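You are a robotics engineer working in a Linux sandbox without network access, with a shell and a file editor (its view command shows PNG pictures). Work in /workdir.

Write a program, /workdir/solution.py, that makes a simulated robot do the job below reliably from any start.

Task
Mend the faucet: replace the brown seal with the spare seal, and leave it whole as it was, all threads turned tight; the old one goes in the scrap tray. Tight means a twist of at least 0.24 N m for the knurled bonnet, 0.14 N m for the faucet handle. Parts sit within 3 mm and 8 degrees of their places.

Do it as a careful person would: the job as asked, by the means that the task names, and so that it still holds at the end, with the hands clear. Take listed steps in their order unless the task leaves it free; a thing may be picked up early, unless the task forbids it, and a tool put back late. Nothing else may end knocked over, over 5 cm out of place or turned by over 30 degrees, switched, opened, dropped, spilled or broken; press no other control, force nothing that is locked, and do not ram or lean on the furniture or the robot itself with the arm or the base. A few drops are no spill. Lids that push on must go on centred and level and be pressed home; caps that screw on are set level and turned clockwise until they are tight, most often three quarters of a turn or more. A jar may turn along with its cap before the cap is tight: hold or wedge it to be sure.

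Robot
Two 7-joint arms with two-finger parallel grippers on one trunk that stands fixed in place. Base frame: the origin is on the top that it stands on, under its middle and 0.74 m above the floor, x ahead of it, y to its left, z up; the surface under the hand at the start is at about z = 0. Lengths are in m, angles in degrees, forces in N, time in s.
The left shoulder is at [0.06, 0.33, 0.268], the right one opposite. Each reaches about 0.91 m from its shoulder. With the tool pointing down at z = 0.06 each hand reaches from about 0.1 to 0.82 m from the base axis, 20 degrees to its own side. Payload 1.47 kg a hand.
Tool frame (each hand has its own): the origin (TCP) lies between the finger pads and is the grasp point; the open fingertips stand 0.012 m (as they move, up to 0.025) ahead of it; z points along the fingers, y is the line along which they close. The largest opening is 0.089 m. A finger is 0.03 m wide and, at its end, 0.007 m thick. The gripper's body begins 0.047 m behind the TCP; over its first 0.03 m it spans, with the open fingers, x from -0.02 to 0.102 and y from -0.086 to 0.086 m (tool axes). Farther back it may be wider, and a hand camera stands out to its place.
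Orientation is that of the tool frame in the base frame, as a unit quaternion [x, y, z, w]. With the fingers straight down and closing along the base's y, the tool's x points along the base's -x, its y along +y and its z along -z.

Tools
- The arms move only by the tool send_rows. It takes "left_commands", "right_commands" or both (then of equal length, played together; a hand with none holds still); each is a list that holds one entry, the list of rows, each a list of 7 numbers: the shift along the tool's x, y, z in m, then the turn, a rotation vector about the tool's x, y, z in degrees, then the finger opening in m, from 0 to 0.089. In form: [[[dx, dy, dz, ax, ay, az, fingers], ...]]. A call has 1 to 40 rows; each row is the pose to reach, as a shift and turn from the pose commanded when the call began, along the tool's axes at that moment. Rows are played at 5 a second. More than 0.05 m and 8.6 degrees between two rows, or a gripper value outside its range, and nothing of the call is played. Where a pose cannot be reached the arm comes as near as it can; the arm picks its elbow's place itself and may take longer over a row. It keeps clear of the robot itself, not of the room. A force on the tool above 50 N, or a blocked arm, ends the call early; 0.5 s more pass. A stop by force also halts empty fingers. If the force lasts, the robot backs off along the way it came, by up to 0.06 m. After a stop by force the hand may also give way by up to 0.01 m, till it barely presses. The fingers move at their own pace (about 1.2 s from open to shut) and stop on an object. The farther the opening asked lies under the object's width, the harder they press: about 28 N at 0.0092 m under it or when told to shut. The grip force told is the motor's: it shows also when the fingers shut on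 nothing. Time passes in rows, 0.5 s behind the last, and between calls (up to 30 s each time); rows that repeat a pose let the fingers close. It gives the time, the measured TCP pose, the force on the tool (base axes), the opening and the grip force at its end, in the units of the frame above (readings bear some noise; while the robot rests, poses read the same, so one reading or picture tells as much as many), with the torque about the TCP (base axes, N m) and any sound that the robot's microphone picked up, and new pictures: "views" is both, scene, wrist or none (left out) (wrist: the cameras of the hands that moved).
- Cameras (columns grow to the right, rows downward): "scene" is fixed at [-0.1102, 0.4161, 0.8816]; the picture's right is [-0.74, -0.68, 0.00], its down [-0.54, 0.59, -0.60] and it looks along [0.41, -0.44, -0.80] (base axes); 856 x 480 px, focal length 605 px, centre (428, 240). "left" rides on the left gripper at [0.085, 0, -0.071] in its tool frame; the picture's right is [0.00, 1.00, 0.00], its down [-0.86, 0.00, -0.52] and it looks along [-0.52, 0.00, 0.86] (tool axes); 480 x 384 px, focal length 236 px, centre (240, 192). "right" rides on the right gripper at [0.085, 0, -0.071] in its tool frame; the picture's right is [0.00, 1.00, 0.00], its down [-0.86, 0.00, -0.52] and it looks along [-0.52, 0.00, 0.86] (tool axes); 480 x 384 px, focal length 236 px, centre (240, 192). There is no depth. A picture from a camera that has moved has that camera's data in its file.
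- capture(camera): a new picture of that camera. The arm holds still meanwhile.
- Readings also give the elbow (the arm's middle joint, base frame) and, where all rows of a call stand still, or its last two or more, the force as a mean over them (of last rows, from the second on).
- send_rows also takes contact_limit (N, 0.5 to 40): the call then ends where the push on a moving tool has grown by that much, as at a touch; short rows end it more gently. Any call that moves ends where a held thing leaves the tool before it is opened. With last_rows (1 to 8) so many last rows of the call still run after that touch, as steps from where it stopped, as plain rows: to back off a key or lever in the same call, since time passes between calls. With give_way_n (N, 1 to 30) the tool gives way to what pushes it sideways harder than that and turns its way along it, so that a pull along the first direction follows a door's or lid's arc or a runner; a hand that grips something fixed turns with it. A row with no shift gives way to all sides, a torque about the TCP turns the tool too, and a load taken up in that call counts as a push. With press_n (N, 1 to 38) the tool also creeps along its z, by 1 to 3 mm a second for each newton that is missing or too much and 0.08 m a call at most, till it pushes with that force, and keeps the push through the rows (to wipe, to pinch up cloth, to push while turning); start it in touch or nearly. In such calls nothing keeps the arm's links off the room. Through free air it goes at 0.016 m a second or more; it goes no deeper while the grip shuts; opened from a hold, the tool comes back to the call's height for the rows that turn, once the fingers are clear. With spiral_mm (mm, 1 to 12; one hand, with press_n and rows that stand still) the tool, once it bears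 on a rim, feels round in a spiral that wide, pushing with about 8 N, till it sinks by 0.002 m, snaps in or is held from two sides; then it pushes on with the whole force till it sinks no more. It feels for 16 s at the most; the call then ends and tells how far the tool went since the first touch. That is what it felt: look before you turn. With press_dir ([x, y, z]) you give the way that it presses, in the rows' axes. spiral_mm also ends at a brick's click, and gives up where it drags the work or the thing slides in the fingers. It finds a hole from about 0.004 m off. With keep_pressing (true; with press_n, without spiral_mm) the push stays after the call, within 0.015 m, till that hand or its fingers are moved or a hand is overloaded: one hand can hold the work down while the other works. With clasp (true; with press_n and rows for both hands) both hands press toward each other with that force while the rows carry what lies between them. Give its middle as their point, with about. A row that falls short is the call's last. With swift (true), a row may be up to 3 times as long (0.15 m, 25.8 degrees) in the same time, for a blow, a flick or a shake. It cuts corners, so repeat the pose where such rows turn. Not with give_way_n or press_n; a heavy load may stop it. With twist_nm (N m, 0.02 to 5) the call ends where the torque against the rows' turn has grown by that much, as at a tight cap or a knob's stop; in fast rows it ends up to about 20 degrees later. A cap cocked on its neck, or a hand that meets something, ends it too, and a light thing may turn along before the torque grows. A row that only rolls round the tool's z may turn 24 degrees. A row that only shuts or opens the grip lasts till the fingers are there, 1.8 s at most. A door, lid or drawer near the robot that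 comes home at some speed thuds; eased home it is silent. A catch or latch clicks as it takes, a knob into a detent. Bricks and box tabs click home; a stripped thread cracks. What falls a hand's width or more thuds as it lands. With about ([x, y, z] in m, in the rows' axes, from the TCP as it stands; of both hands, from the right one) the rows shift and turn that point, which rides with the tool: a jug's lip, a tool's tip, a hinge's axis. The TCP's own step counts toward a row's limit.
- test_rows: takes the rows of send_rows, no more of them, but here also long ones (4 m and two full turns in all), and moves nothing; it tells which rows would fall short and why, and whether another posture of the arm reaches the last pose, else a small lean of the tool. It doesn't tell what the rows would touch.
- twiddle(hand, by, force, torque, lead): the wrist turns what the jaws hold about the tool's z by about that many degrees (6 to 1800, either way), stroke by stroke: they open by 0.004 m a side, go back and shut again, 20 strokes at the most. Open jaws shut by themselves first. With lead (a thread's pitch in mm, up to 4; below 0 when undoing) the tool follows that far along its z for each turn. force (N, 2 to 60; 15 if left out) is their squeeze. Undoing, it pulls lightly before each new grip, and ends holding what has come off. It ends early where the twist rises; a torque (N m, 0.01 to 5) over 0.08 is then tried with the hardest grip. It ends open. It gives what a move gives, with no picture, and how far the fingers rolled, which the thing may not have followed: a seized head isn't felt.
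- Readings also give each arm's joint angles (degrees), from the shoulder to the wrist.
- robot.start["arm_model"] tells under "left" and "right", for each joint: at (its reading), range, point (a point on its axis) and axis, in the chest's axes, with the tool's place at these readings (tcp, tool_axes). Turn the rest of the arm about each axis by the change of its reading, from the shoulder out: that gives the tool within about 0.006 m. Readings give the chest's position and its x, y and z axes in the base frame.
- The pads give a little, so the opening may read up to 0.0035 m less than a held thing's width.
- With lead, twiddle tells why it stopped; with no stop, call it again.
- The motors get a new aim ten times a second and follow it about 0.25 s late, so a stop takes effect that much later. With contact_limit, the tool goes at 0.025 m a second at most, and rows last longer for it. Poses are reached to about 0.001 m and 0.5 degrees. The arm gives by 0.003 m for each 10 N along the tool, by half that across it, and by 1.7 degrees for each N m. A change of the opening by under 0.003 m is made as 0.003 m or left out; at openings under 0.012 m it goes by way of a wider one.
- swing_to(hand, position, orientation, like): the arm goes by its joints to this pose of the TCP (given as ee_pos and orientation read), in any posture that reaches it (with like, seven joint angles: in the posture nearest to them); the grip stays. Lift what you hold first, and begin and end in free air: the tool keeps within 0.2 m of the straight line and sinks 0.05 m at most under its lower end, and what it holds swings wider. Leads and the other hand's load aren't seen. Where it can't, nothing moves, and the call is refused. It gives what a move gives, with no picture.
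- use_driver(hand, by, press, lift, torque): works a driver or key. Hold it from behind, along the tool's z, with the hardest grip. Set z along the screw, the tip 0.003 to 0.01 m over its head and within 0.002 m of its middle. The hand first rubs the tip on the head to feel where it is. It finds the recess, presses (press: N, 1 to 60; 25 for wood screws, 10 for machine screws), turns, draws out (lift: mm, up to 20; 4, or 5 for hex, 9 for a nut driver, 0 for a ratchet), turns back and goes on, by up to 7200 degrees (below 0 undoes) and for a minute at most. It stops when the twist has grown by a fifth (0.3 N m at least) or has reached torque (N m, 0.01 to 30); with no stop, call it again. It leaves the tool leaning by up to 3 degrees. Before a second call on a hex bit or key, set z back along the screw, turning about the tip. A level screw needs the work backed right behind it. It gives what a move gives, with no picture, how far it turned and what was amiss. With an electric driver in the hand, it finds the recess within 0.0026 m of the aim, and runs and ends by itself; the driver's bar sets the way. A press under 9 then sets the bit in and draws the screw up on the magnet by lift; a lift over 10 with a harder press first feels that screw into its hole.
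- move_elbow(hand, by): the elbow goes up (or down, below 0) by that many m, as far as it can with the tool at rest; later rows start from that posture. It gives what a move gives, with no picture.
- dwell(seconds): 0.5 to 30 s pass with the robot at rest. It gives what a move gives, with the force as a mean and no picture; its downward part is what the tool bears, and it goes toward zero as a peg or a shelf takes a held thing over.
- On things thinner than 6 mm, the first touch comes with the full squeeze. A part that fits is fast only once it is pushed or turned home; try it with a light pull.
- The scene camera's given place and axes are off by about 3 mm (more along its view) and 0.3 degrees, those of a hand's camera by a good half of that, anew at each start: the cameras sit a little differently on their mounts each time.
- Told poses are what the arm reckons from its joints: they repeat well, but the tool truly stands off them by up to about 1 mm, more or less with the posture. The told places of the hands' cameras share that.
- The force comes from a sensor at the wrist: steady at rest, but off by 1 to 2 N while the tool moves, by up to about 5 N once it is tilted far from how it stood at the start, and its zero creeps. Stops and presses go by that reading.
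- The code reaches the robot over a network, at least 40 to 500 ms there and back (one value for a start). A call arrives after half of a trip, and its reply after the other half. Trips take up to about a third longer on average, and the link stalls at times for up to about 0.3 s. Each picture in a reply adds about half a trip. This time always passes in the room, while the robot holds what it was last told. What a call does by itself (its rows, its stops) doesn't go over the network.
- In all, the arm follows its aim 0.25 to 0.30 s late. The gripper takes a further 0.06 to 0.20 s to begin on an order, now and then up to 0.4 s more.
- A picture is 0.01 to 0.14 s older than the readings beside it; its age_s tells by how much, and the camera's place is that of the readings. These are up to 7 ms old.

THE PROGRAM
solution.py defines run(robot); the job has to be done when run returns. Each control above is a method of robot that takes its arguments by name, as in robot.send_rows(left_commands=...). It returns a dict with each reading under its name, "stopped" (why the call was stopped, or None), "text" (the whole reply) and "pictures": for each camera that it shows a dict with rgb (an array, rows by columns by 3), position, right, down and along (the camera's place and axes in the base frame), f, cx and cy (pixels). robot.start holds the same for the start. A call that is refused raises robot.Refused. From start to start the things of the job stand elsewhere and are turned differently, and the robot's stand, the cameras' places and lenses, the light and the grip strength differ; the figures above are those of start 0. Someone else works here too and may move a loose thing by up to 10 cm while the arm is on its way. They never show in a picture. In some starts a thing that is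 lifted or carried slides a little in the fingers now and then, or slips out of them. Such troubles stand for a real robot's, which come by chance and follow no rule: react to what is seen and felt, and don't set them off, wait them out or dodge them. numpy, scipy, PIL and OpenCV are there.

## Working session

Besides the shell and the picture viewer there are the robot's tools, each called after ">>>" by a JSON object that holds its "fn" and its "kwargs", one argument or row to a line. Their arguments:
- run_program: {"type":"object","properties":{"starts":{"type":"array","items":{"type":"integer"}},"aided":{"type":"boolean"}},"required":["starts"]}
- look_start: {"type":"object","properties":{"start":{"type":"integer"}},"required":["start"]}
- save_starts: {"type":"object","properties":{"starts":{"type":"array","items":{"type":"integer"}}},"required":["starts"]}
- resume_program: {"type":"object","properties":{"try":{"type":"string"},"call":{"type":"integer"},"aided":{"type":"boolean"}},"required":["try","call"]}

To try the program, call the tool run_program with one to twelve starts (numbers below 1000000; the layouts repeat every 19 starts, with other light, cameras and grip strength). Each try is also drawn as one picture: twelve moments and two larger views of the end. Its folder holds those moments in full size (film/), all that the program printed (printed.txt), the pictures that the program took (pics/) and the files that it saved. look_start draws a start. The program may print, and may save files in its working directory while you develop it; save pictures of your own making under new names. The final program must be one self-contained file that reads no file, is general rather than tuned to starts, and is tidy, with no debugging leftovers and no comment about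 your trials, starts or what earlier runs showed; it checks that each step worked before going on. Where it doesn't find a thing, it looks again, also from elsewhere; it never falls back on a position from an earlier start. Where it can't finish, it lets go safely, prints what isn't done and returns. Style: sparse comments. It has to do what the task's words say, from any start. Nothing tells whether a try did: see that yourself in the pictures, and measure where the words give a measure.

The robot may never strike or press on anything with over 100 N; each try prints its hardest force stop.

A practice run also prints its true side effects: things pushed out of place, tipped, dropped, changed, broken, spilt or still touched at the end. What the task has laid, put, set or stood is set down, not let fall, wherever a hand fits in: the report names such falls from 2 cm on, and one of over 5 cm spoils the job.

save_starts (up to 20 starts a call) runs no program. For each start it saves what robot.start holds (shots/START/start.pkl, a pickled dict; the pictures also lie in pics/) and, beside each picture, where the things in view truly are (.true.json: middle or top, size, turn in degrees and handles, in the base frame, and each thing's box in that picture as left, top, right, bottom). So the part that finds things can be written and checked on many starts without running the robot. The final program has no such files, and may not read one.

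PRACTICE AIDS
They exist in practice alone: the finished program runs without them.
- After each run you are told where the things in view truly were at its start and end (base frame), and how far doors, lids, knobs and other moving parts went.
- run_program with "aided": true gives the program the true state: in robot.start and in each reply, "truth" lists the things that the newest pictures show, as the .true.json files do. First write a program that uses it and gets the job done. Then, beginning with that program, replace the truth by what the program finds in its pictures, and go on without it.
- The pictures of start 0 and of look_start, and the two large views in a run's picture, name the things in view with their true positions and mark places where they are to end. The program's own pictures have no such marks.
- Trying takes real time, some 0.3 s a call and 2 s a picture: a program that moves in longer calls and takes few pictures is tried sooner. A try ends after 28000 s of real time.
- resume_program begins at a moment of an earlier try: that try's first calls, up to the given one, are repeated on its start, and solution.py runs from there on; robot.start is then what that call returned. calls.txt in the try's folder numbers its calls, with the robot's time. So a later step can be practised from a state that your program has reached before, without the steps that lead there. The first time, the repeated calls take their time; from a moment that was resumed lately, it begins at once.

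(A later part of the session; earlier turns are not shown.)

```bash
cd /workdir; wc -l dev/p*.py dev/dbg.py; cat dev/p0_head.py; cat dev/p1_hand.py
```

```text
   97 dev/p0_head.py
  173 dev/p1_hand.py
  212 dev/p2_see.py
  633 dev/p3_job.py
    8 dev/pk.py
   66 dev/dbg.py
 1189 total
"""Replaces the faucet's brown seal with the spare one and puts the faucet together again."""

from collections import namedtuple
from contextlib import suppress
from dataclasses import dataclass
from functools import partial
from itertools import product

import cv2
import numpy as np
from scipy import ndimage
from scipy.spatial.transform import Rotation

UP = np.array([0.0, 0.0, 1.0])
OPEN = 0.089
SPINDLE_TOP = 0.116
BOARD_TOP = 0.010
TRAY_SIZE = (0.09, 0.12, 0.02)
TRAY_FLOOR = 0.004


@dataclass(frozen=True)
class Part:
    """A round part. Heights count from its own bottom; seat is that bottom's height on the faucet."""

    name: str
    profile: tuple      # (height, radius) pairs
    holes: tuple        # radii of the openings in its bottom and its top
    colour: str
    seat: float
    grip: float         # height of the TCP over its bottom
    tight: float = 0.0  # the twist that its thread needs

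    @property
    def height(self):
        return self.profile[-1][0]

    @property
    def radius(self):
        return max(radius for _, radius in self.profile)

    @property
    def waist(self):
        """The height at which it is widest."""
        return float(np.mean([height for height, radius in self.profile if radius == self.radius]))

    def resting(self, axis):
        """The height of its middle over what it rests on."""
        return self.height / 2 if abs(axis[2]) > 0.5 else self.radius


HANDLE = Part("faucet handle", ((0, 0.0105), (0.016, 0.0108), (0.046, 0.0148), (0.060, 0.0152),
                                (0.066, 0.0132), (0.070, 0.009)), (0.005, 0), "wood", 0.105, 0.055, 0.14)
BONNET = Part("knurled bonnet", ((0, 0.0173), (0.031, 0.0173), (0.033, 0.0165)), (0.013, 0.0055),
              "chrome", 0.064, 0.034, 0.24)
RING = Part("white pressure ring", ((0, 0.0115), (0.008, 0.0115)), (0.0053, 0.0053), "white", 0.085, 0.0265)
OLD_SEAL = Part("brown seal", ((0, 0.0115), (0.009, 0.0115)), (0.005, 0.005), "dark", 0.076, 0.0265)
SPARE = Part("spare seal", OLD_SEAL.profile, OLD_SEAL.holes, "red", 0.076, 0.0265)

Sighting = namedtuple("Sighting", "score centre axis level")


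class Unfinished(Exception):
    """The job cannot go on."""


class Dropped(Exception):
    """The held part has left the fingers."""


def ramp(value, low, high):
    return np.clip((value - low) / (high - low), 0, 1)


def heading(degrees):
    angle = np.radians(degrees)
    return np.stack([np.cos(angle), np.sin(angle), np.zeros_like(angle)], -1)


def bearing(vector):
    return float(np.degrees(np.arctan2(vector[1], vector[0])))


def flat(point):
    return np.array([point[0], point[1], 0.0])


def apart(a, b):
    """The level distance between points."""
    return np.linalg.norm((np.asarray(a) - b)[..., :2], axis=-1)


def lattice(span, step):
    """Level offsets on a square grid."""
    line = np.arange(-span, span + step / 2, step)
    x, y = np.meshgrid(line, line)
    return np.stack([x.ravel(), y.ravel(), np.zeros(x.size)], -1)


# Moving

def tool_axes(yaw, pitch=0.0):
    """Fingers down, turned by yaw; a positive pitch raises the camera's side."""
    turn = Rotation.from_euler("z", yaw, degrees=True).as_matrix()
    lean = Rotation.from_euler("y", pitch, degrees=True).as_matrix()
    return turn @ np.diag([-1.0, 1.0, -1.0]) @ lean


def tip_reach(opening):
    """How far the fingertips stand ahead of the TCP."""
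    return float(np.interp(opening, [0.0, 0.023, 0.035, 0.045, 0.06, 0.089],
                           [0.025, 0.0253, 0.0246, 0.0236, 0.0214, 0.0124]))


class Hand:
    """One arm. pos, yaw and pitch follow the commanded pose; at and axes are the measured one."""

    def __init__(self, robot, side):
        self.robot, self.side = robot, side
        self.sign = 1 if side == "left" else -1
        self.base = flat(robot.start["arm_model"][side]["point"][0])
        self.part, self.hold, self.parked = None, np.zeros(3), False
        self.read(robot.start)
        self.opening = min(self.width, OPEN)
        self.adopt()

    def read(self, reply):
        self.at = np.array(reply[self.side + "_ee_pos"], float)
        self.axes = Rotation.from_quat(reply[self.side + "_orientation"]).as_matrix()
        self.width = reply[self.side + "_width"]
        self.twist = reply[self.side + "_ft_torque"][2]
        self.joints = reply[self.side + "_joint angles"]
        self.stopped = reply["stopped"] or ""

    def adopt(self):
        """Takes the measured pose as the commanded one."""
        self.pos, self.frame = self.at.copy(), self.axes.copy()
        yaw = np.degrees(np.arctan2(-self.axes[0, 1], self.axes[1, 1]))
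        wound = bearing(self.at - self.base) + self.sign * (self.joints[6] + 180)
        self.yaw = yaw + 360 * round((wound - yaw) / 360)
        self.pitch = np.degrees(np.arctan2(self.axes[2, 0], -self.axes[2, 2]))

    def assume(self, pos, yaw, pitch):
        self.pos, self.yaw, self.pitch, self.frame = np.array(pos, float), yaw, pitch, tool_axes(yaw, pitch)

    def pose(self):
        return self.pos, self.yaw, self.pitch

    def unwound(self, yaw, place):
        """The same yaw, brought into the range that the wrist has over this place."""
        outward = bearing(place - self.base)
        return outward + self.sign * ((self.sign * (yaw - outward) + 15) % 360 - 15)

    def row(self, pos, yaw, pitch):
        turn = Rotation.from_matrix(self.frame.T @ tool_axes(yaw, pitch)).as_rotvec(degrees=True)
        angle, wanted = np.linalg.norm(turn), self.yaw - yaw
        if abs(wanted) > 90 and turn[2] * wanted < 0:
            turn *= (angle - 360) / angle
        return [float(v) for v in (*(self.frame.T @ (pos - self.pos)), *turn, self.opening)]

    def steps(self, way, step, turn):
        poses = [np.r_[self.pos, self.yaw, self.pitch]]
        for pose in way:
            last = poses[-1]
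            change = np.r_[pose[0], pose[1], pose[2]] - last
            angle = np.hypot(change[3], change[4]) + 0.3
            count = int(np.ceil(max(np.linalg.norm(change[:3]) / step, angle / turn)))
            poses += [last + change * k / count for k in range(1, count + 1)]
        return [(pose[:3], pose[3], pose[4]) for pose in poses[1:]]

    def reaches(self, way):
        poses = next(poses for k in range(1, 9) if len(poses := self.steps(way, 0.045 * k, 8.0 * k)) <= 40)
        rows = [self.row(*pose) for pose in poses]
        try:
            return "short" not in self.robot.test_rows(**{self.side + "_commands": [rows]})["text"]
        except self.robot.Refused:
            return False

    def play(self, poses, **options):
        """One call; False if it was stopped or fell short."""
        self.parked = False
        self.read(self.robot.send_rows(**{self.side + "_commands": [[self.row(*pose) for pose in poses]]}, **options))
        arrived = not self.stopped and np.linalg.norm(self.at - poses[-1][0]) < 0.012
        if arrived:
            self.assume(*poses[-1])
        else:
            self.adopt()
        if self.part and ("left the tool" in self.stopped or self.width < 0.011):
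            self.part = None
            raise Dropped
        return arrived

    def follow(self, way, step=0.045, turn=8.0, **options):
        """Plays a way of (position, yaw, pitch) poses."""
        poses = self.steps(way, step, turn)
        return all(self.play(poses[k:k + 40], **options) for k in range(0, len(poses), 40))

    def go(self, pos=None, yaw=None, pitch=None, **options):
        pose = (self.pos if pos is None else pos, self.yaw if yaw is None else yaw,
                self.pitch if pitch is None else pitch)
        return self.follow([pose], **options)

    def to_height(self, height, **options):
        return self.go(flat(self.pos) + height * UP, **options)

    def roll_to(self, yaw):
        return self.go(yaw=yaw, turn=20.0)

    def touch(self, height, force=4.0, step=0.004):
        """Goes straight up or down to this height; True if something stopped it."""
        line, yaw, pitch = flat(self.pos), self.yaw, self.pitch
        if self.to_height(height, step=step, contact_limit=force):
            return False
        if apart(self.at, line) < 0.0015:
            self.assume(line + self.at[2] * UP, yaw, pitch)
        return True

    def settle(self, place, offset=np.zeros(3)):
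        """Brings a point of the tool over the place, going by the measured pose."""
        for _ in range(3):
            error = flat(place - self.at - self.axes @ offset)
            if np.linalg.norm(error) < 0.0005:
                break
            self.go(self.pos + 0.6 * error)

    def swing(self, pos, yaw, pitch):
        """A long move high over the table that also puts the elbow upright."""
        if self.pos[2] < 0.27:
            self.to_height(0.28)
        pos = np.array(pos, float)
        first = -self.sign * bearing(pos - self.base)
        posture = [first, -10, 0, 125, 0, 65, float(np.clip(self.sign * yaw + first - 180, -170, 170))]
        try:
            self.read(self.robot.swing_to(hand=self.side, position=pos.tolist(), like=posture,
                                          orientation=Rotation.from_matrix(tool_axes(yaw, pitch)).as_quat().tolist()))
        except self.robot.Refused:
            self.follow([(flat(self.pos) + pos[2] * UP, self.yaw, self.pitch), (pos, yaw, pitch)])
            return
        self.parked = False
        self.adopt()
        if not self.stopped and abs(self.yaw - yaw) < 2:
            self.assume(pos, yaw, pitch)

    def fingers(self, opening, holding=None):
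        self.part, self.opening = holding, opening
        self.play([self.pose()] * 3)

    def grip(self, part):
        """Shuts on the part; True if the opening shows that it is this part."""
        self.fingers(0.0)
        if -(0.012 if part is SPARE else 0.004) < self.width - 2 * part.radius < 0.0015:
            self.part = part
        return self.part is part

    def wring(self, height):
        """Goes to this height while turning to and fro; False if it was stopped."""
        count = 2 * max(int(np.ceil(abs(height - self.pos[2]) / 0.01)), 1)
        heights = np.linspace(self.pos[2], height, count + 1)[1:]
        return self.follow([(flat(self.pos) + z * UP, 0 if k % 2 else 45 * self.sign, 0)
                            for k, z in enumerate(heights)], turn=6.0)

    def note(self, centre):
        """Remembers where the held part's middle lies in the tool's axes."""
        self.hold = self.axes.T @ (centre - self.at)

    def held_centre(self):
        return self.at + self.axes @ self.hold

    def look(self):
        return View(self.robot.capture(camera=self.side)["pictures"][self.side])
```

```bash
cd /workdir; cat dev/p2_see.py
```

```text
# Seeing

RECOGNISED = {"wood": 0.5, "chrome": 0.5, "white": 0.6, "dark": 0.5, "red": 0.6}
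CELL = 0.003
MAP = np.stack(np.meshgrid(np.arange(-0.12, 0.62, CELL), np.arange(-0.6, 0.62, CELL), [0.0], indexing="ij"),
               -1)[:, :, 0]


class View:
    """A wrist picture, its colours taken relative to the table's."""

    def __init__(self, picture):
        self.origin = np.array(picture["position"], float)
        self.axes = np.array([picture["right"], picture["down"], picture["along"]], float)
        self.focal = picture["f"]
        self.middle = np.array([picture["cx"], picture["cy"]]) - 0.5
        self.finger_row = int(picture["cy"] + 0.12 * self.focal)
        tone = np.log(cv2.GaussianBlur(np.asarray(picture["rgb"], np.float32), (0, 0), 0.8) + 8)
        tone -= np.median(tone[:self.finger_row:3, ::3].reshape(-1, 3), 0)
        light, red, yellow = tone.mean(2), tone[..., 0] - tone[..., 1], tone[..., 1] - tone[..., 2]
        self.tone = np.dstack([0.7 * light, red, yellow])
        self.slope = np.stack([cv2.Sobel(self.tone, -1, *order, scale=0.125) for order in ((1, 0), (0, 1))], -1)
        self.edges = np.sqrt((self.slope ** 2).sum((2, 3)))
        tint = np.hypot(red, yellow)
        self.colours = {
            "red": ramp(red, 0.5, 0.9),
            "wood": np.maximum(ramp(red + yellow, 0.2, 0.5) * ramp(-light, 0.0, 0.3), ramp(tint, 0.6, 0.9)),
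            "white": ramp(light, 0.2, 0.55) * ramp(-tint, -0.35, -0.2),
            "dark": ramp(-light, 0.1, 0.5) * ramp(-tint, -0.7, -0.5),
            "chrome": ramp(cv2.blur(self.edges, (3, 3)), 0.03, 0.12) * ramp(-red, -0.45, -0.25),
            "cork": ramp(red + yellow, 0.25, 0.4) * ramp(light, -0.7, -0.4) * ramp(-red, -0.7, -0.55),
        }

    def pixel(self, points):
        local = (points - self.origin) @ self.axes.T
        return self.middle + self.focal * local[..., :2] / np.maximum(local[..., 2:], 1e-3)

    def on_table(self):
        """The point of the table that each pixel shows."""
        rows, columns = np.indices(self.edges.shape)
        rays = np.dstack([columns - self.middle[0], rows - self.middle[1], np.full(rows.shape, self.focal)]) @ self.axes
        return self.origin - rays * self.origin[2] / np.minimum(rays[..., 2:], -1.0)

    @staticmethod
    def read(image, pixels, outside=0.0):
        grid = np.asarray(pixels, np.float32).reshape(-1, pixels.shape[-2], 2)
        values = cv2.remap(image.astype(np.float32), grid, None, cv2.INTER_LINEAR, borderValue=outside)
        return values.reshape(pixels.shape[:-1])

    def sample(self, image, points, outside=0.0):
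        return self.read(image, self.pixel(points), outside)

    def edge_across(self, pixels, normals):
        """How strong an edge runs through these pixels square to the normals, 0 to 1."""
        square = 0
        for channel in range(3):
            dx, dy = (self.read(self.slope[:, :, channel, k], pixels) for k in range(2))
            square = square + (dx * normals[..., 0] + dy * normals[..., 1]) ** 2
        return np.tanh(np.sqrt(square) / 0.12)


def circles(rings, centre, axis):
    """Points on circles given as (offset along the axis, radius)."""
    side = np.cross(axis, UP) if abs(axis[2]) < 0.9 else np.array([1.0, 0.0, 0.0])
    turn = heading(np.arange(0.0, 360.0, 12.0))[:, :2] @ np.array([side, np.cross(axis, side)])
    return np.concatenate([centre + offset * axis + radius * turn for offset, radius in rings])


def contour(pixels, count):
    """Evenly spaced points and outward normals on the hull of these pixels."""
    hull = cv2.convexHull(pixels.astype(np.float32))[:, 0]
    hull = np.vstack([hull, hull[:1]])
    length = np.r_[0, np.cumsum(np.linalg.norm(np.diff(hull, axis=0), axis=1))]
    marks = np.linspace(0, length[-1], count, endpoint=False)
    points = np.stack([np.interp(marks, length, hull[:, k]) for k in range(2)], -1)
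    along = np.roll(points, -1, 0) - np.roll(points, 1, 0)
    return points, along[:, ::-1] * [1, -1] / np.linalg.norm(along, axis=1, keepdims=True)


def likeness(view, part, centre, axis, offsets):
    """Scores the part's outline, colour and hole against the picture, for each offset from centre."""
    shifts = (view.pixel(centre + offsets) - view.pixel(centre))[:, None]
    sight = view.origin - centre
    margin = max(1.5, 0.003 * view.focal / np.linalg.norm(sight))

    def trace(rings, image):
        points, normals = contour(view.pixel(circles([(h - part.height / 2, r) for h, r in rings], centre, axis)), 40)
        inside, outside = (view.read(image, points + shifts + sign * margin * normals).mean(1) for sign in (-1, 1))
        return view.edge_across(points + shifts, normals).mean(1), inside - outside

    facing = sight @ axis / np.linalg.norm(sight)
    end = part.profile[-int(facing > 0)]
    hole = [(end[0], part.holes[int(facing > 0)])]
    if part is BONNET and abs(axis[2]) > 0.5:
        # Its side then mirrors the table, and only the upper end shows.
        rim, (edge, contrast) = trace([end], view.edges)[0], trace(hole, -view.tone[..., 0])
        face = view.read(view.edges, view.pixel(circles([(axis[2] * part.height / 2, 0.0105)], centre, axis)) + shifts)
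        return 0.4 * rim + 0.3 * edge + 0.3 * np.tanh(contrast / 0.4) - 0.4 * np.tanh(face / 0.2).mean(1)
    edge, contrast = trace(part.profile, view.colours[part.colour])
    if part is BONNET:
        # The knurl runs along the axis.
        crown = centre + lattice(0.009, 0.003) + UP * (part.radius - 0.001)
        along = view.pixel(centre + 0.01 * axis) - view.pixel(centre)
        along /= np.linalg.norm(along)
        pixels = view.pixel(crown) + shifts
        edge = 0.7 * edge + 0.5 * (view.edge_across(pixels, along[::-1] * [1, -1])
                                   - view.edge_across(pixels, along)).mean(1)
    elif hole[0][1] and abs(facing) > 0.5:
        edge = 0.7 * edge + 0.3 * trace(hole, view.edges)[0]
    return 0.6 * edge + 0.4 * contrast


def attitudes(part):
    """The ways in which the part's axis can point when it rests on a flat top."""
    ends_differ = part.holes[0] != part.holes[1]
    lying = list(heading(np.arange(0.0, 360.0 if ends_differ else 180.0, 15.0)))
    return [UP] + ([-UP] if part is BONNET else []) + lying


def fit(part, views, guess, level, axes, span):
    """The best sighting of the part within span of guess, resting at the height level."""

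    def best(centre, axis, offsets):
        scores = np.mean([likeness(view, part, centre, axis, offsets) for view in views], 0)
        return Sighting(scores.max(), centre + offsets[scores.argmax()], axis, level)

    offsets = lattice(span, 0.001 + span / 40)
    rough = sorted((best(flat(guess) + UP * (level + part.resting(axis)), axis, offsets) for axis in axes),
                   key=lambda sighting: -sighting.score)
    turns = Rotation.from_euler("z", [0, -3, 3, -6, 6], degrees=True)
    fine = [best(sighting.centre, axis, lattice(0.002, 0.0002)) for sighting in rough[:4]
            for axis in (turns.apply(sighting.axis) if abs(sighting.axis[2]) < 0.5 else [sighting.axis])]
    return max(fine, key=lambda sighting: sighting.score)


def peaks(evidence, radius, count):
    """Places on the map where the evidence forms a blob of about this radius, strongest first."""
    narrow, wide = (ndimage.gaussian_filter(evidence, k * radius / CELL, mode="constant") for k in (0.6, 1.6))
    blobs = narrow - wide
    tops = (blobs == ndimage.maximum_filter(blobs, 9)) & (blobs > 0.03)
    return MAP[tops][np.argsort(-blobs[tops])[:count]]


def find_faucet(views):
    """The faucet, by its handle standing high over the table."""
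    head = MAP + UP * (HANDLE.seat + HANDLE.grip)
    evidence = np.mean([view.sample(view.colours["wood"], head) for view in views], 0) ** 2
    found = [fit(HANDLE, views, place, HANDLE.seat, [UP], 0.015) for place in peaks(evidence, HANDLE.radius, 6)]
    return max(found, key=lambda sighting: sighting.score, default=None)


def find_loose(part, view, guess):
    """The part near guess, on the table or on the cork board."""
    sighting = fit(part, [view], guess, 0.0, attitudes(part), 0.025)
    around = circles([(0.0, part.radius + 0.006)], flat(sighting.centre) + UP * BOARD_TOP, UP)
    if view.sample(view.colours["cork"], around).mean() > 0.5:
        sighting = fit(part, [view], sighting.centre, BOARD_TOP, attitudes(part), 0.012)
    return sighting


def likely_places(part, views, before):
    """Where the part may lie, by its colour and by what differs from earlier views."""
    evidence = []
    for view, earlier in zip(views, before or [None] * len(views)):
        image = view.colours[part.colour]
        if earlier is not None:
            old = cv2.remap(earlier.tone, *earlier.pixel(view.on_table()).astype(np.float32).transpose(2, 0, 1),
                            cv2.INTER_LINEAR, borderMode=cv2.BORDER_REPLICATE)
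            image = (0.3 + 0.7 * image) * ramp(np.linalg.norm(view.tone - old, axis=2), 0.08, 0.25)
        evidence.append(view.sample(image, MAP + UP * min(part.height / 2, part.radius)))
    return peaks(np.mean(evidence, 0), part.radius, 12)


def find_tray(views, near, span):
    """The tray, by the four sides of its rim; axis is the direction of its short side."""
    depth, width, height = TRAY_SIZE

    def best(centre, turn, offsets):
        across, along = heading(np.array([turn, turn + 90.0]))
        line = np.linspace(-0.38, 0.38, 10)[:, None]
        sides = [(sign * (size / 2 - 0.002) * out + line * length * run, run) for sign in (-1, 1)
                 for size, out, length, run in ((depth, across, width, along), (width, along, depth, across))]
        scores = []
        for view in views:
            rim, floor = [], view.sample(view.edges, centre + offsets[:, None] + lattice(0.016, 0.016) - 0.016 * UP)
            for points, run in sides:
                pixels = view.pixel(centre + offsets[:, None] + points)
                tangent = view.pixel(centre + offsets[:, None] + points + 0.01 * run) - pixels
                normals = tangent[..., ::-1] * [1, -1] / (np.linalg.norm(tangent, axis=-1, keepdims=True) + 1e-6)
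                rim.append(np.max([view.edge_across(pixels + k * normals, normals) for k in (-1.5, 0, 1.5)], 0).mean(1))
            scores.append((np.min(rim, 0) + np.mean(rim, 0)) / 2 - np.tanh(np.median(floor, 1) / 0.12))
        scores = np.max(scores, 0)
        return Sighting(scores.max(), centre + offsets[scores.argmax()], across, 0.0)

    centre = np.array([*near[:2], height])
    return max((best(centre, turn, lattice(span, 0.005)) for turn in np.arange(0.0, 180.0, 10.0)),
               key=lambda sighting: sighting.score)


def bare_room(views):
    """For each cell of the map, how far the bare table reaches round it."""
    bare = np.zeros(MAP.shape[:2], bool)
    for view in views:
        smooth = cv2.GaussianBlur(view.tone, (0, 0), 1.5)
        plain = ((cv2.medianBlur(view.edges, 5) < 0.04) & (np.abs(smooth[..., 0]) < 0.6)
                 & (np.hypot(smooth[..., 1], smooth[..., 2]) < 0.25))
        plain[view.finger_row:] = False
        room = ndimage.distance_transform_edt(view.sample(plain, MAP) > 0.5) * CELL
        bare |= ndimage.distance_transform_edt(room < 0.04) * CELL < 0.04 if room.max() > 0.04 else False
    return ndimage.distance_transform_edt(bare) * CELL
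```

```bash
cd /workdir; sed -n 1,420p dev/p3_job.py
```

```text
# The job

SURVEYS = [("left", [((0.37, y, 0.39), 0, 25) for y in (0.27, 0.08, -0.08)]),
           ("right", [((0.37, y, 0.39), 0, 25) for y in (-0.4, -0.22, 0.0)]),
           ("left", [((0.42, y, 0.38), 0, 0) for y in (0.35, 0.15, -0.05)])]
SOFT_GRIP = 0.0188      # holds the rubber seal and leaves its hole round
LOW_LEAN, HIGH_LEAN = -30.0, 55.0
HAND_SHAPE = np.array(
    [(x, y, z) for x in (-0.015, 0.015)
     for y, z in ((0.012, 0.025), (0.035, 0.022), (0.047, -0.005), (0.068, -0.035), (0, -0.047))]
    + [(x, y, z) for x in (-0.03, 0.01, 0.045, 0.075, 0.105) for y in (0, 0.025, 0.05) for z in (-0.047, -0.09)]
    + [(x, y, z) for x, y in ((-0.05, 0), (0, 0.05), (0.05, 0)) for z in (-0.13, -0.16, -0.19, -0.22, -0.25)])
HAND_SHAPE = np.vstack([HAND_SHAPE, HAND_SHAPE * [1, -1, 1]])


def loose_fit(part):
    """An opening that clears the part on both sides."""
    return 2 * part.radius + 0.016


def grasp_pose(part, sighting, yaw, pitch):
    """Where the TCP goes so that the pads take the part deep while their tips just clear its support."""
    point = sighting.centre + sighting.axis * (part.waist - part.height / 2)
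    room = point[2] - sighting.level - 0.0012
    lean = np.radians(abs(pitch))
    aside = 0.009 if pitch < 0 and room < 0.006 else 0.0
    depth = min((room - (0.015 - aside) * np.sin(lean)) / np.cos(lean), 0.025)
    return point - tool_axes(yaw, pitch) @ [aside, 0.0, tip_reach(2 * part.radius) - depth], yaw, pitch


def raised(pose, height):
    return flat(pose[0]) + height * UP, pose[1], pose[2]


class Job:
    def __init__(self, robot):
        self.left, self.right = Hand(robot, "left"), Hand(robot, "right")
        self.faucet = self.tray = self.room = self.relief = None
        self.before = []        # views of the table as it was, for each survey
        self.bias = np.zeros(3)
        self.mounted = [OLD_SEAL, RING, BONNET, HANDLE]
        self.places = {}        # where the loose parts were last seen or set down
        self.standing = set()   # those of them that stand ready on a free spot
        self.spoilt_spots = []
        self.misses = []        # grips that did not get the part, as (part, place, yaw)

    # Room to move

    def use(self, hand):
        """Parks the other arm out of this one's way."""
        other = self.right if hand is self.left else self.left
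        if not other.parked:
            other.swing((0.27, 0.56 * other.sign, 0.33), 90 * other.sign, 0)
            other.parked = True
        return hand

    def hands_for(self, part, place):
        """The hands that may reach this place, the usual one for the part first."""
        hands = (self.right, self.left) if part is OLD_SEAL else (self.left, self.right)
        return [hand for hand in hands if apart(place, hand.base) < 0.8]

    def clearance(self, points, but=None):
        """The least gap between these points and the things on the table."""
        cylinders = [(np.zeros(3), 0.06, 2.0), (self.faucet, 0.07, 0.082),
                     (self.faucet, 0.02, 0.18 if HANDLE in self.mounted else 0.123)]
        cylinders += [(place, part.radius if part in self.standing else part.height / 2 + 0.005, part.height)
                      for part, place in self.places.items() if part is not but]
        gaps = [np.maximum(apart(points, place) - radius, points[..., 2] - height) for place, radius, height in cylinders]
        cells = np.moveaxis((points - MAP[0, 0])[..., :2] / CELL, -1, 0)
        relief = ndimage.map_coordinates(self.relief, cells, order=0, mode="nearest")
        return np.min(gaps + [np.where(relief > 0, points[..., 2] - relief, 1.0)], 0).min(-1)

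    def awkwardness(self, hand, pos, yaw, pitch, but=None):
        """Low where the hand stays clear of things, and the arm clear of its own base and of the trunk."""
        frame = tool_axes(yaw, pitch)
        gap = self.clearance(pos[..., None, :] + HAND_SHAPE @ frame.T, but)
        arm = (pos - 0.17 * frame[:, 2] - hand.base) * [1, 1, 0]
        length = np.linalg.norm(arm, axis=-1)
        nearest = hand.base + arm * np.clip(-arm @ hand.base / length ** 2, 0, 1)[..., None]
        return ((HAND_SHAPE @ frame[0]).max() + 10 * np.maximum(0.012 - gap, 0)
                + 5 * np.maximum(0.2 - length, 0) + 3 * np.maximum(length - 0.62, 0)
                + 3 * np.maximum(0.16 - apart(nearest, 0.0), 0))

    def route(self, start, end, load=None):
        """Up, across and down toward the pose end, as low as the hand and its load stay clear of things."""
        shape = HAND_SHAPE if load is None else np.vstack([HAND_SHAPE, lattice(0.016, 0.016) + UP * (load.grip + 0.008)])
        path = np.linspace(np.r_[flat(start[0]), start[1:]], np.r_[flat(end[0]), end[1:]], 25)
        points = np.array([pose[:3] + shape @ tool_axes(*pose[3:]).T for pose in path])

        def lowest(points, floor):
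            heights = np.arange(floor, 0.34, 0.005)
            return next((z for z in heights if self.clearance(points + z * UP, load).min() > 0.006), 0.34)

        hover = lowest(points[-1], end[0][2])
        floor = 0.0 if apart(start[0], end[0]) < 0.01 else 0.11 if load is None else load.grip + 0.04
        height = lowest(points, max(floor, hover))
        return [raised(start, max(height, start[0][2])), raised(end, height), raised(end, hover)]

    def hover(self, hand, poses):
        """Brings the empty hand to the first of these poses that it reaches, or as near above it as is safe."""
        for fresh in (abs(self.use(hand).joints[2]) > 35, True):
            if fresh:
                hand.swing((0.28, 0.1 * hand.sign, 0.3), 0, 0)
            for pose in poses:
                way = self.route(hand.pose(), pose)
                if hand.reaches(way) and hand.follow(way):
                    return True
        return False

    def free_spots(self, part, near):
        """Bare places for the part where the left hand can later take it from two sides, best first."""
        outward = MAP - self.left.base
        usable = ((self.room >= 0.04) & (apart(MAP, self.faucet) < 0.36) & (apart(MAP, 0.0) > 0.17)
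                  & (apart(outward, 0.0) > 0.22) & (apart(outward, 0.0) < 0.68) & (MAP[..., 0] > 0.1)
                  & (outward[..., 1] < -0.1 * outward[..., 0]) & (apart(MAP, self.right.base) > 0.17))
        for other, place in self.places.items():
            if other is not part:
                usable &= apart(MAP, place) > (0.125 if HANDLE in (part, other) else 0.065)
        for place in self.spoilt_spots:
            usable &= apart(MAP, place) > 0.06
        spots, room = MAP[::2, ::2][usable[::2, ::2]], self.room[::2, ::2][usable[::2, ::2]]
        cost = (apart(spots, self.faucet) + 0.5 * apart(spots, near) + 2 * np.maximum(0.055 - room, 0)
                + np.maximum(spots[:, 0] - self.faucet[0] - 0.05, 0)
                + sum(self.awkwardness(self.left, spots + UP * part.grip, yaw, 0, part) for yaw in (0, 45, 90)))
        chosen = []
        for spot in spots[np.argsort(cost)]:
            if len(chosen) < 8 and all(apart(spot, other) > 0.04 for other in chosen):
                chosen.append(spot)
        return chosen

    # Finding things

    def survey(self, side, poses):
        hand = self.use(self.left if side == "left" else self.right)
        hand.fingers(OPEN)
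        views = []
        for pose in poses:
            hand.swing(*pose)
            views.append(hand.look())
        return views

    def locate_faucet(self):
        hand = self.left
        for _ in range(3):
            self.before = [self.survey(*survey) for survey in SURVEYS[::-1]][::-1]
            for far in filter(None, map(find_faucet, self.before)):
                hand.swing(flat(far.centre) + 0.28 * UP, 0, 0)
                hand.to_height(HANDLE.seat + 0.14, contact_limit=5.0)
                near = fit(HANDLE, [hand.look()], far.centre, HANDLE.seat, [UP], 0.015)
                if near.score < 0.45:
                    continue
                self.faucet = flat(near.centre)
                self.room = bare_room(sum(self.before, []))
                # What is not bare table behind the faucet is taken to rise steeply, as the leaflet does.
                covered = ndimage.distance_transform_edt(self.room == 0) * CELL
                self.relief = np.minimum(2 * covered, 0.27) * (MAP[..., 0] > self.faucet[0] + 0.09)
                axis = self.feel_axis(hand, HANDLE)
                if axis is not None:
                    self.faucet, self.bias = axis, self.faucet - axis
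                    return
        raise Unfinished("the faucet was not found")

    def feel_axis(self, hand, part):
        """Grips a part on the faucet from two sides, twice; it pulls the hand onto its axis."""
        axis, height = self.faucet.copy(), part.seat + part.grip
        if not self.descend(hand, axis, height, loose_fit(part) + 0.006):
            return None
        for yaw in (90, 0, 90, 0):
            hand.go(axis + height * UP)
            hand.roll_to(yaw * hand.sign)
            held = hand.grip(part)
            across = flat(hand.axes[:, 1])
            axis += across * (across @ (hand.at - axis))
            hand.fingers(loose_fit(part))
            if not held:
                return None
        return axis

    def inspect(self, part, place):
        """A close look for the part at this place: the view and the sighting, or None."""
        for hand in self.hands_for(part, place):
            inward = bearing(place - hand.base) + 180
            poses = [(flat(place) + 0.14 * UP, hand.unwound(yaw, place), pitch)
                     for yaw, pitch in [(turn, 0) for turn in range(0, 360, 45)]
                     + [(inward + turn, pitch) for turn in (-60, 0, 60, 180) for pitch in (-25, 25)]]
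            poses.sort(key=lambda pose: self.awkwardness(hand, *pose) + abs(pose[2]) / 300)
            if part in self.standing:
                poses.insert(0, (flat(place) + 0.14 * UP, 0, 0))
            hand.opening = 0.06
            if self.hover(hand, poses):
                view = hand.look()
                sighting = find_loose(part, view, place)
                return (view, sighting) if sighting.score > RECOGNISED[part.colour] else None
        return None

    def candidates(self, part):
        """Places worth a close look: where the part was last, then all over the table."""
        if part in self.places:
            yield self.places[part]
            del self.places[part]
            self.standing.discard(part)
        elif part is SPARE and HANDLE in self.mounted:
            yield from likely_places(part, self.before[0], None)[:1]
        seen = []
        for survey, before in 2 * list(zip(SURVEYS, self.before)):
            places = [place for place in likely_places(part, self.survey(*survey), None if part is SPARE else before)
                      if all(apart(place, known) > 0.02 for known in [*self.places.values(), *seen])]
            seen += places[:3]
            yield from places[:3]

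    def find(self, part):
        for place in self.candidates(part):
            found = self.inspect(part, place)
            if found and len(self.missed(part, found[1].centre)) < 3:
                return found
        raise Unfinished(f"the {part.name} was not found")

    def missed(self, part, place):
        """The yaws with which the part could not be gripped here."""
        return [yaw for thing, at, yaw in self.misses if thing is part and apart(at, place) < 0.008]

    def locate_tray(self):
        hand = self.use(self.right)
        hand.fingers(OPEN)
        guess = (self.tray or max((find_tray(self.before[1], (x, y), 0.1) for x in (0.2, 0.4) for y in (-0.4, -0.2)),
                                  key=lambda sighting: sighting.score)).centre
        for place in (guess, guess + [0.0, -0.12, 0.0], guess + [0.0, 0.12, 0.0], (0.3, -0.3), (0.3, -0.1)):
            hand.swing(flat(place) + 0.3 * UP, -45, 0)
            tray = find_tray([hand.look()], place, 0.12)
            if tray.score > 0.5:
                self.tray = tray
                return
        raise Unfinished("the scrap tray was not found")

    def in_tray(self, place):
        offset = place - self.tray.centre
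        return (abs(offset @ self.tray.axis) < TRAY_SIZE[0] / 2 - 0.012
                and abs(offset @ np.cross(UP, self.tray.axis)) < TRAY_SIZE[1] / 2 - 0.012)

    # Loose parts

    def landings(self, hand, part, hold, axis, spots, yaws, pitches):
        """Poses in which a part comes down on one of the spots, best first; hold and axis are in the tool's axes."""
        found = []
        for (rank, spot), yaw, pitch in product(enumerate(spots), yaws, pitches):
            frame = tool_axes(yaw, pitch)
            pose = (spot + UP * part.resting(frame @ axis) - frame @ hold, hand.unwound(yaw, spot), pitch)
            cost = self.awkwardness(hand, *pose, part) + 0.01 * rank + abs(pitch) / 300 + abs(pose[1] - hand.yaw) / 2000
            if abs(frame[2] @ axis) < 0.5 and part is not OLD_SEAL:
                cost += self.awkwardness(self.left, pose[0], bearing(frame @ axis) + 180, LOW_LEAN, part)
            found.append((cost, pose))
        return [pose for _, pose in sorted(found, key=lambda entry: entry[0])][:20]

    def carry(self, start, end, part):
        """The way of a part to its landing, and of the hand up again."""
        return self.route(start, raised(end, end[0][2] + 0.016), part) + [end, raised(end, 0.19)]

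    def set_down(self, hand, ends):
        """Lowers the held part by touch in the first of these poses that takes it, lets go and gives that pose."""
        part = hand.part
        for end in ends:
            way = self.carry(hand.pose(), end, part)
            if not (hand.reaches(way) and hand.follow(way[:3])):
                continue
            hand.touch(end[0][2] - 0.015, 3.0)
            if hand.at[2] < end[0][2] + 0.0125:
                self.places[part] = flat(hand.held_centre())
                hand.fingers(loose_fit(part))
                hand.go(hand.pos - 0.04 * hand.frame[:, 2], contact_limit=10.0)
                return end
            self.spoilt_spots.append(end[0])
        raise Unfinished(f"there is no room to set the {part.name} down")

    def put_away(self, hand, spots):
        """Sets a part that is held upright down: the old seal in the tray, any other on a free spot."""
        part = hand.part
        yaws, pitches = (range(0, 360, 30), (0, -15, 15, -27, 27)) if part is OLD_SEAL else ([0], [0])
        self.set_down(hand, self.landings(hand, part, hand.hold, -UP, spots, yaws, pitches))
        self.standing |= {part} - {OLD_SEAL}

    def destinations(self, part, near):
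        return [flat(self.tray.centre) + TRAY_FLOOR * UP] if part is OLD_SEAL else self.free_spots(part, near)

    def grasps(self, hand, part, view, sighting):
        """Poses in which to take the part, each with the pitches to set it down with, best first."""
        yaws = range(0, 360, 15)
        if sighting.axis[2] > 0.5:
            options = [(yaw, pitch, pitch) for yaw in yaws for pitch in (0, -15, -27)]
        elif sighting.axis[2] < -0.5:
            options = [(yaw, LOW_LEAN, HIGH_LEAN) for yaw in yaws] + [(yaw, 0, 0) for yaw in yaws]
        else:
            top = bearing(sighting.axis)
            options = [(yaw, pitch, pitch) for yaw in (top, top + 180) for pitch in (0, -15, 25)]
            if part is not OLD_SEAL:
                options += [(yaw, LOW_LEAN, HIGH_LEAN) for yaw in ([top + 180] if part.tight else [top, top + 180])]
        lanes = np.array([(x, side * (part.radius + y), 0.0) for x in np.arange(-0.018, 0.02, 0.003)
                          for y in (0.005, 0.008, 0.011, 0.014, 0.017) for side in (-1, 1)])
        found = []
        for yaw, pitch, final in options:
            pose = grasp_pose(part, sighting, hand.unwound(yaw, sighting.centre), pitch)
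            beside = flat(sighting.centre) + lanes @ tool_axes(yaw).T + UP * (sighting.level + 0.003)
            clutter = min(np.percentile(view.sample(view.edges, beside), 92), 0.2)
            cost = self.awkwardness(hand, *pose, part) + 0.6 * clutter + (-0.12 if final != pitch else abs(pitch) / 300)
            if all(abs(pose[1] - turn) > 25 for turn in self.missed(part, sighting.centre)):
                found.append((cost, pose, (0, -15, 15, -27, 27) if part is OLD_SEAL else [final]))
        return [entry[1:] for entry in sorted(found, key=lambda entry: entry[0])][:24]

    def plan_shift(self, hand, part, view, sighting, spots):
        """The best grasp that this hand reaches: the way over it, its pose and the landings from it; or None."""
        for pose, pitches in self.grasps(hand, part, view, sighting):
            over = raised(pose, pose[0][2] + 2 * part.resting(sighting.axis) + 0.025)
            way = self.route(self.use(hand).pose(), over)
            if not hand.reaches(way + [pose]):
                continue
            into_tool = tool_axes(*pose[1:]).T
            ends = self.landings(hand, part, into_tool @ (sighting.centre - pose[0]), into_tool @ sighting.axis,
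                                 spots, range(0, 360, 30), pitches)
            for k, end in enumerate(ends[:12]):
                if hand.reaches(way + [pose] + self.carry(pose, end, part)):
                    return way, pose, ends[k:]
        return None

    def seize(self, hand, part, sighting, height):
        """Goes down round the part by touch and grips it, with the TCP at about this height."""
        on_support = part is not HANDLE or abs(sighting.axis[2]) < 0.5
        if hand.touch(height - (0.004 + sighting.level if on_support else 0.0), 3.0, 0.005):
            hand.to_height(hand.at[2] + 0.0022)
        if hand.at[2] < height + 0.012 and hand.grip(part):
            hand.note(sighting.centre + UP * (hand.at[2] - height))
            # What does not come along is not the part.
            if not hand.touch(hand.pos[2] + 0.008, 8.0):
                return True
        hand.fingers(loose_fit(part) + 0.004)
        hand.to_height(height + 0.11, contact_limit=20.0)
        return False

    def shift(self, part, view, sighting):
        """Takes a part from wherever it lies toward where it is wanted, turning it upright where it can."""
        self.standing.discard(part)
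        self.places[part] = flat(sighting.centre)
        for hand in self.hands_for(part, sighting.centre):
            spots = (self.free_spots if hand is self.left else self.destinations)(part, sighting.centre)
            plan = self.plan_shift(hand, part, view, sighting, spots)
            if plan:
                break
        else:
            self.misses += 3 * [(part, sighting.centre, 0)]
            return
        way, pose, ends = plan
        hand.opening = loose_fit(part) + 0.004
        try:
            if hand.follow(way) and self.seize(hand, part, sighting, pose[0][2]):
                if self.set_down(hand, ends + [pose]) is not pose and part is not OLD_SEAL:
                    self.standing.add(part)
            else:
                self.misses.append((part, sighting.centre, pose[1]))
        except Dropped:
            self.places[part] = flat(hand.held_centre())
            self.back_off()

    def make_ready(self, part):
        """Sees to it that the part stands upright on a free spot; gives the place of its axis."""
        for _ in range(14):
            view, sighting = self.find(part)
            seen = flat(sighting.centre) - self.bias
            if part in self.standing and sighting.axis[2] > 0.5 and apart(seen, self.places[part]) < 0.015:
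                return self.places[part].copy() if apart(seen, self.places[part]) < 0.002 else seen
            self.shift(part, view, sighting)
        raise Unfinished(f"the {part.name} could not be stood up")

    def take(self, part):
        """Picks a part up straight, knowing where its axis lies in the fingers."""
        hand = self.left
        for _ in range(5):
            place = self.make_ready(part)
            hand.opening = loose_fit(part) + 0.004
            held = self.hover(hand, [(place + UP * (part.grip + part.height + 0.012), 0 if part is HANDLE else 90, 0)])
            if held and hand.touch(part.grip, 4.0, 0.005):
                hand.to_height(hand.at[2] + 0.002)
            if held and part is HANDLE:
                hand.settle(place)
            held = held and hand.at[2] < part.grip + 0.005 and hand.grip(part)
            if held and part is not HANDLE:
                # Each grip slides the part to the middle along the line on which the fingers close.
                place[0] = hand.at[0]
                hand.fingers(loose_fit(part))
                hand.roll_to(0)
                if part is SPARE:
                    hand.fingers(SOFT_GRIP, part)
                else:
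                    held = hand.grip(part)
            self.standing.discard(part)
            if held:
                hand.note(np.array([place[0], hand.at[1], part.height / 2]))
                del self.places[part]
                return
            self.spoilt_spots.append(place)
            self.back_off()
        raise Unfinished(f"the {part.name} could not be picked up")

    def back_off(self):
        for hand in (self.left, self.right):
            if not hand.parked:
                hand.fingers(max(hand.opening, 0.05))
                hand.to_height(max(hand.pos[2], 0.16), step=0.02)

    # On the faucet

    def descend(self, hand, axis, height, opening):
        """Comes down the faucet's axis with this opening; True if it gets to the height."""
        if apart(hand.pos, axis) > 0.01 and not self.hover(hand, [(axis + height * UP, 0, 0)]):
            raise Unfinished("the faucet is out of reach")
        hand.fingers(opening)
        hand.go(axis + hand.pos[2] * UP, 0, 0)
        return not hand.touch(height, 4.0, 0.005) or hand.at[2] < height + 0.003

    def feel_part(self, hand, part, axis):
        """Lowers the fingertips on both sides of the spindle; gives the height of the part's bottom, if it is there."""
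```

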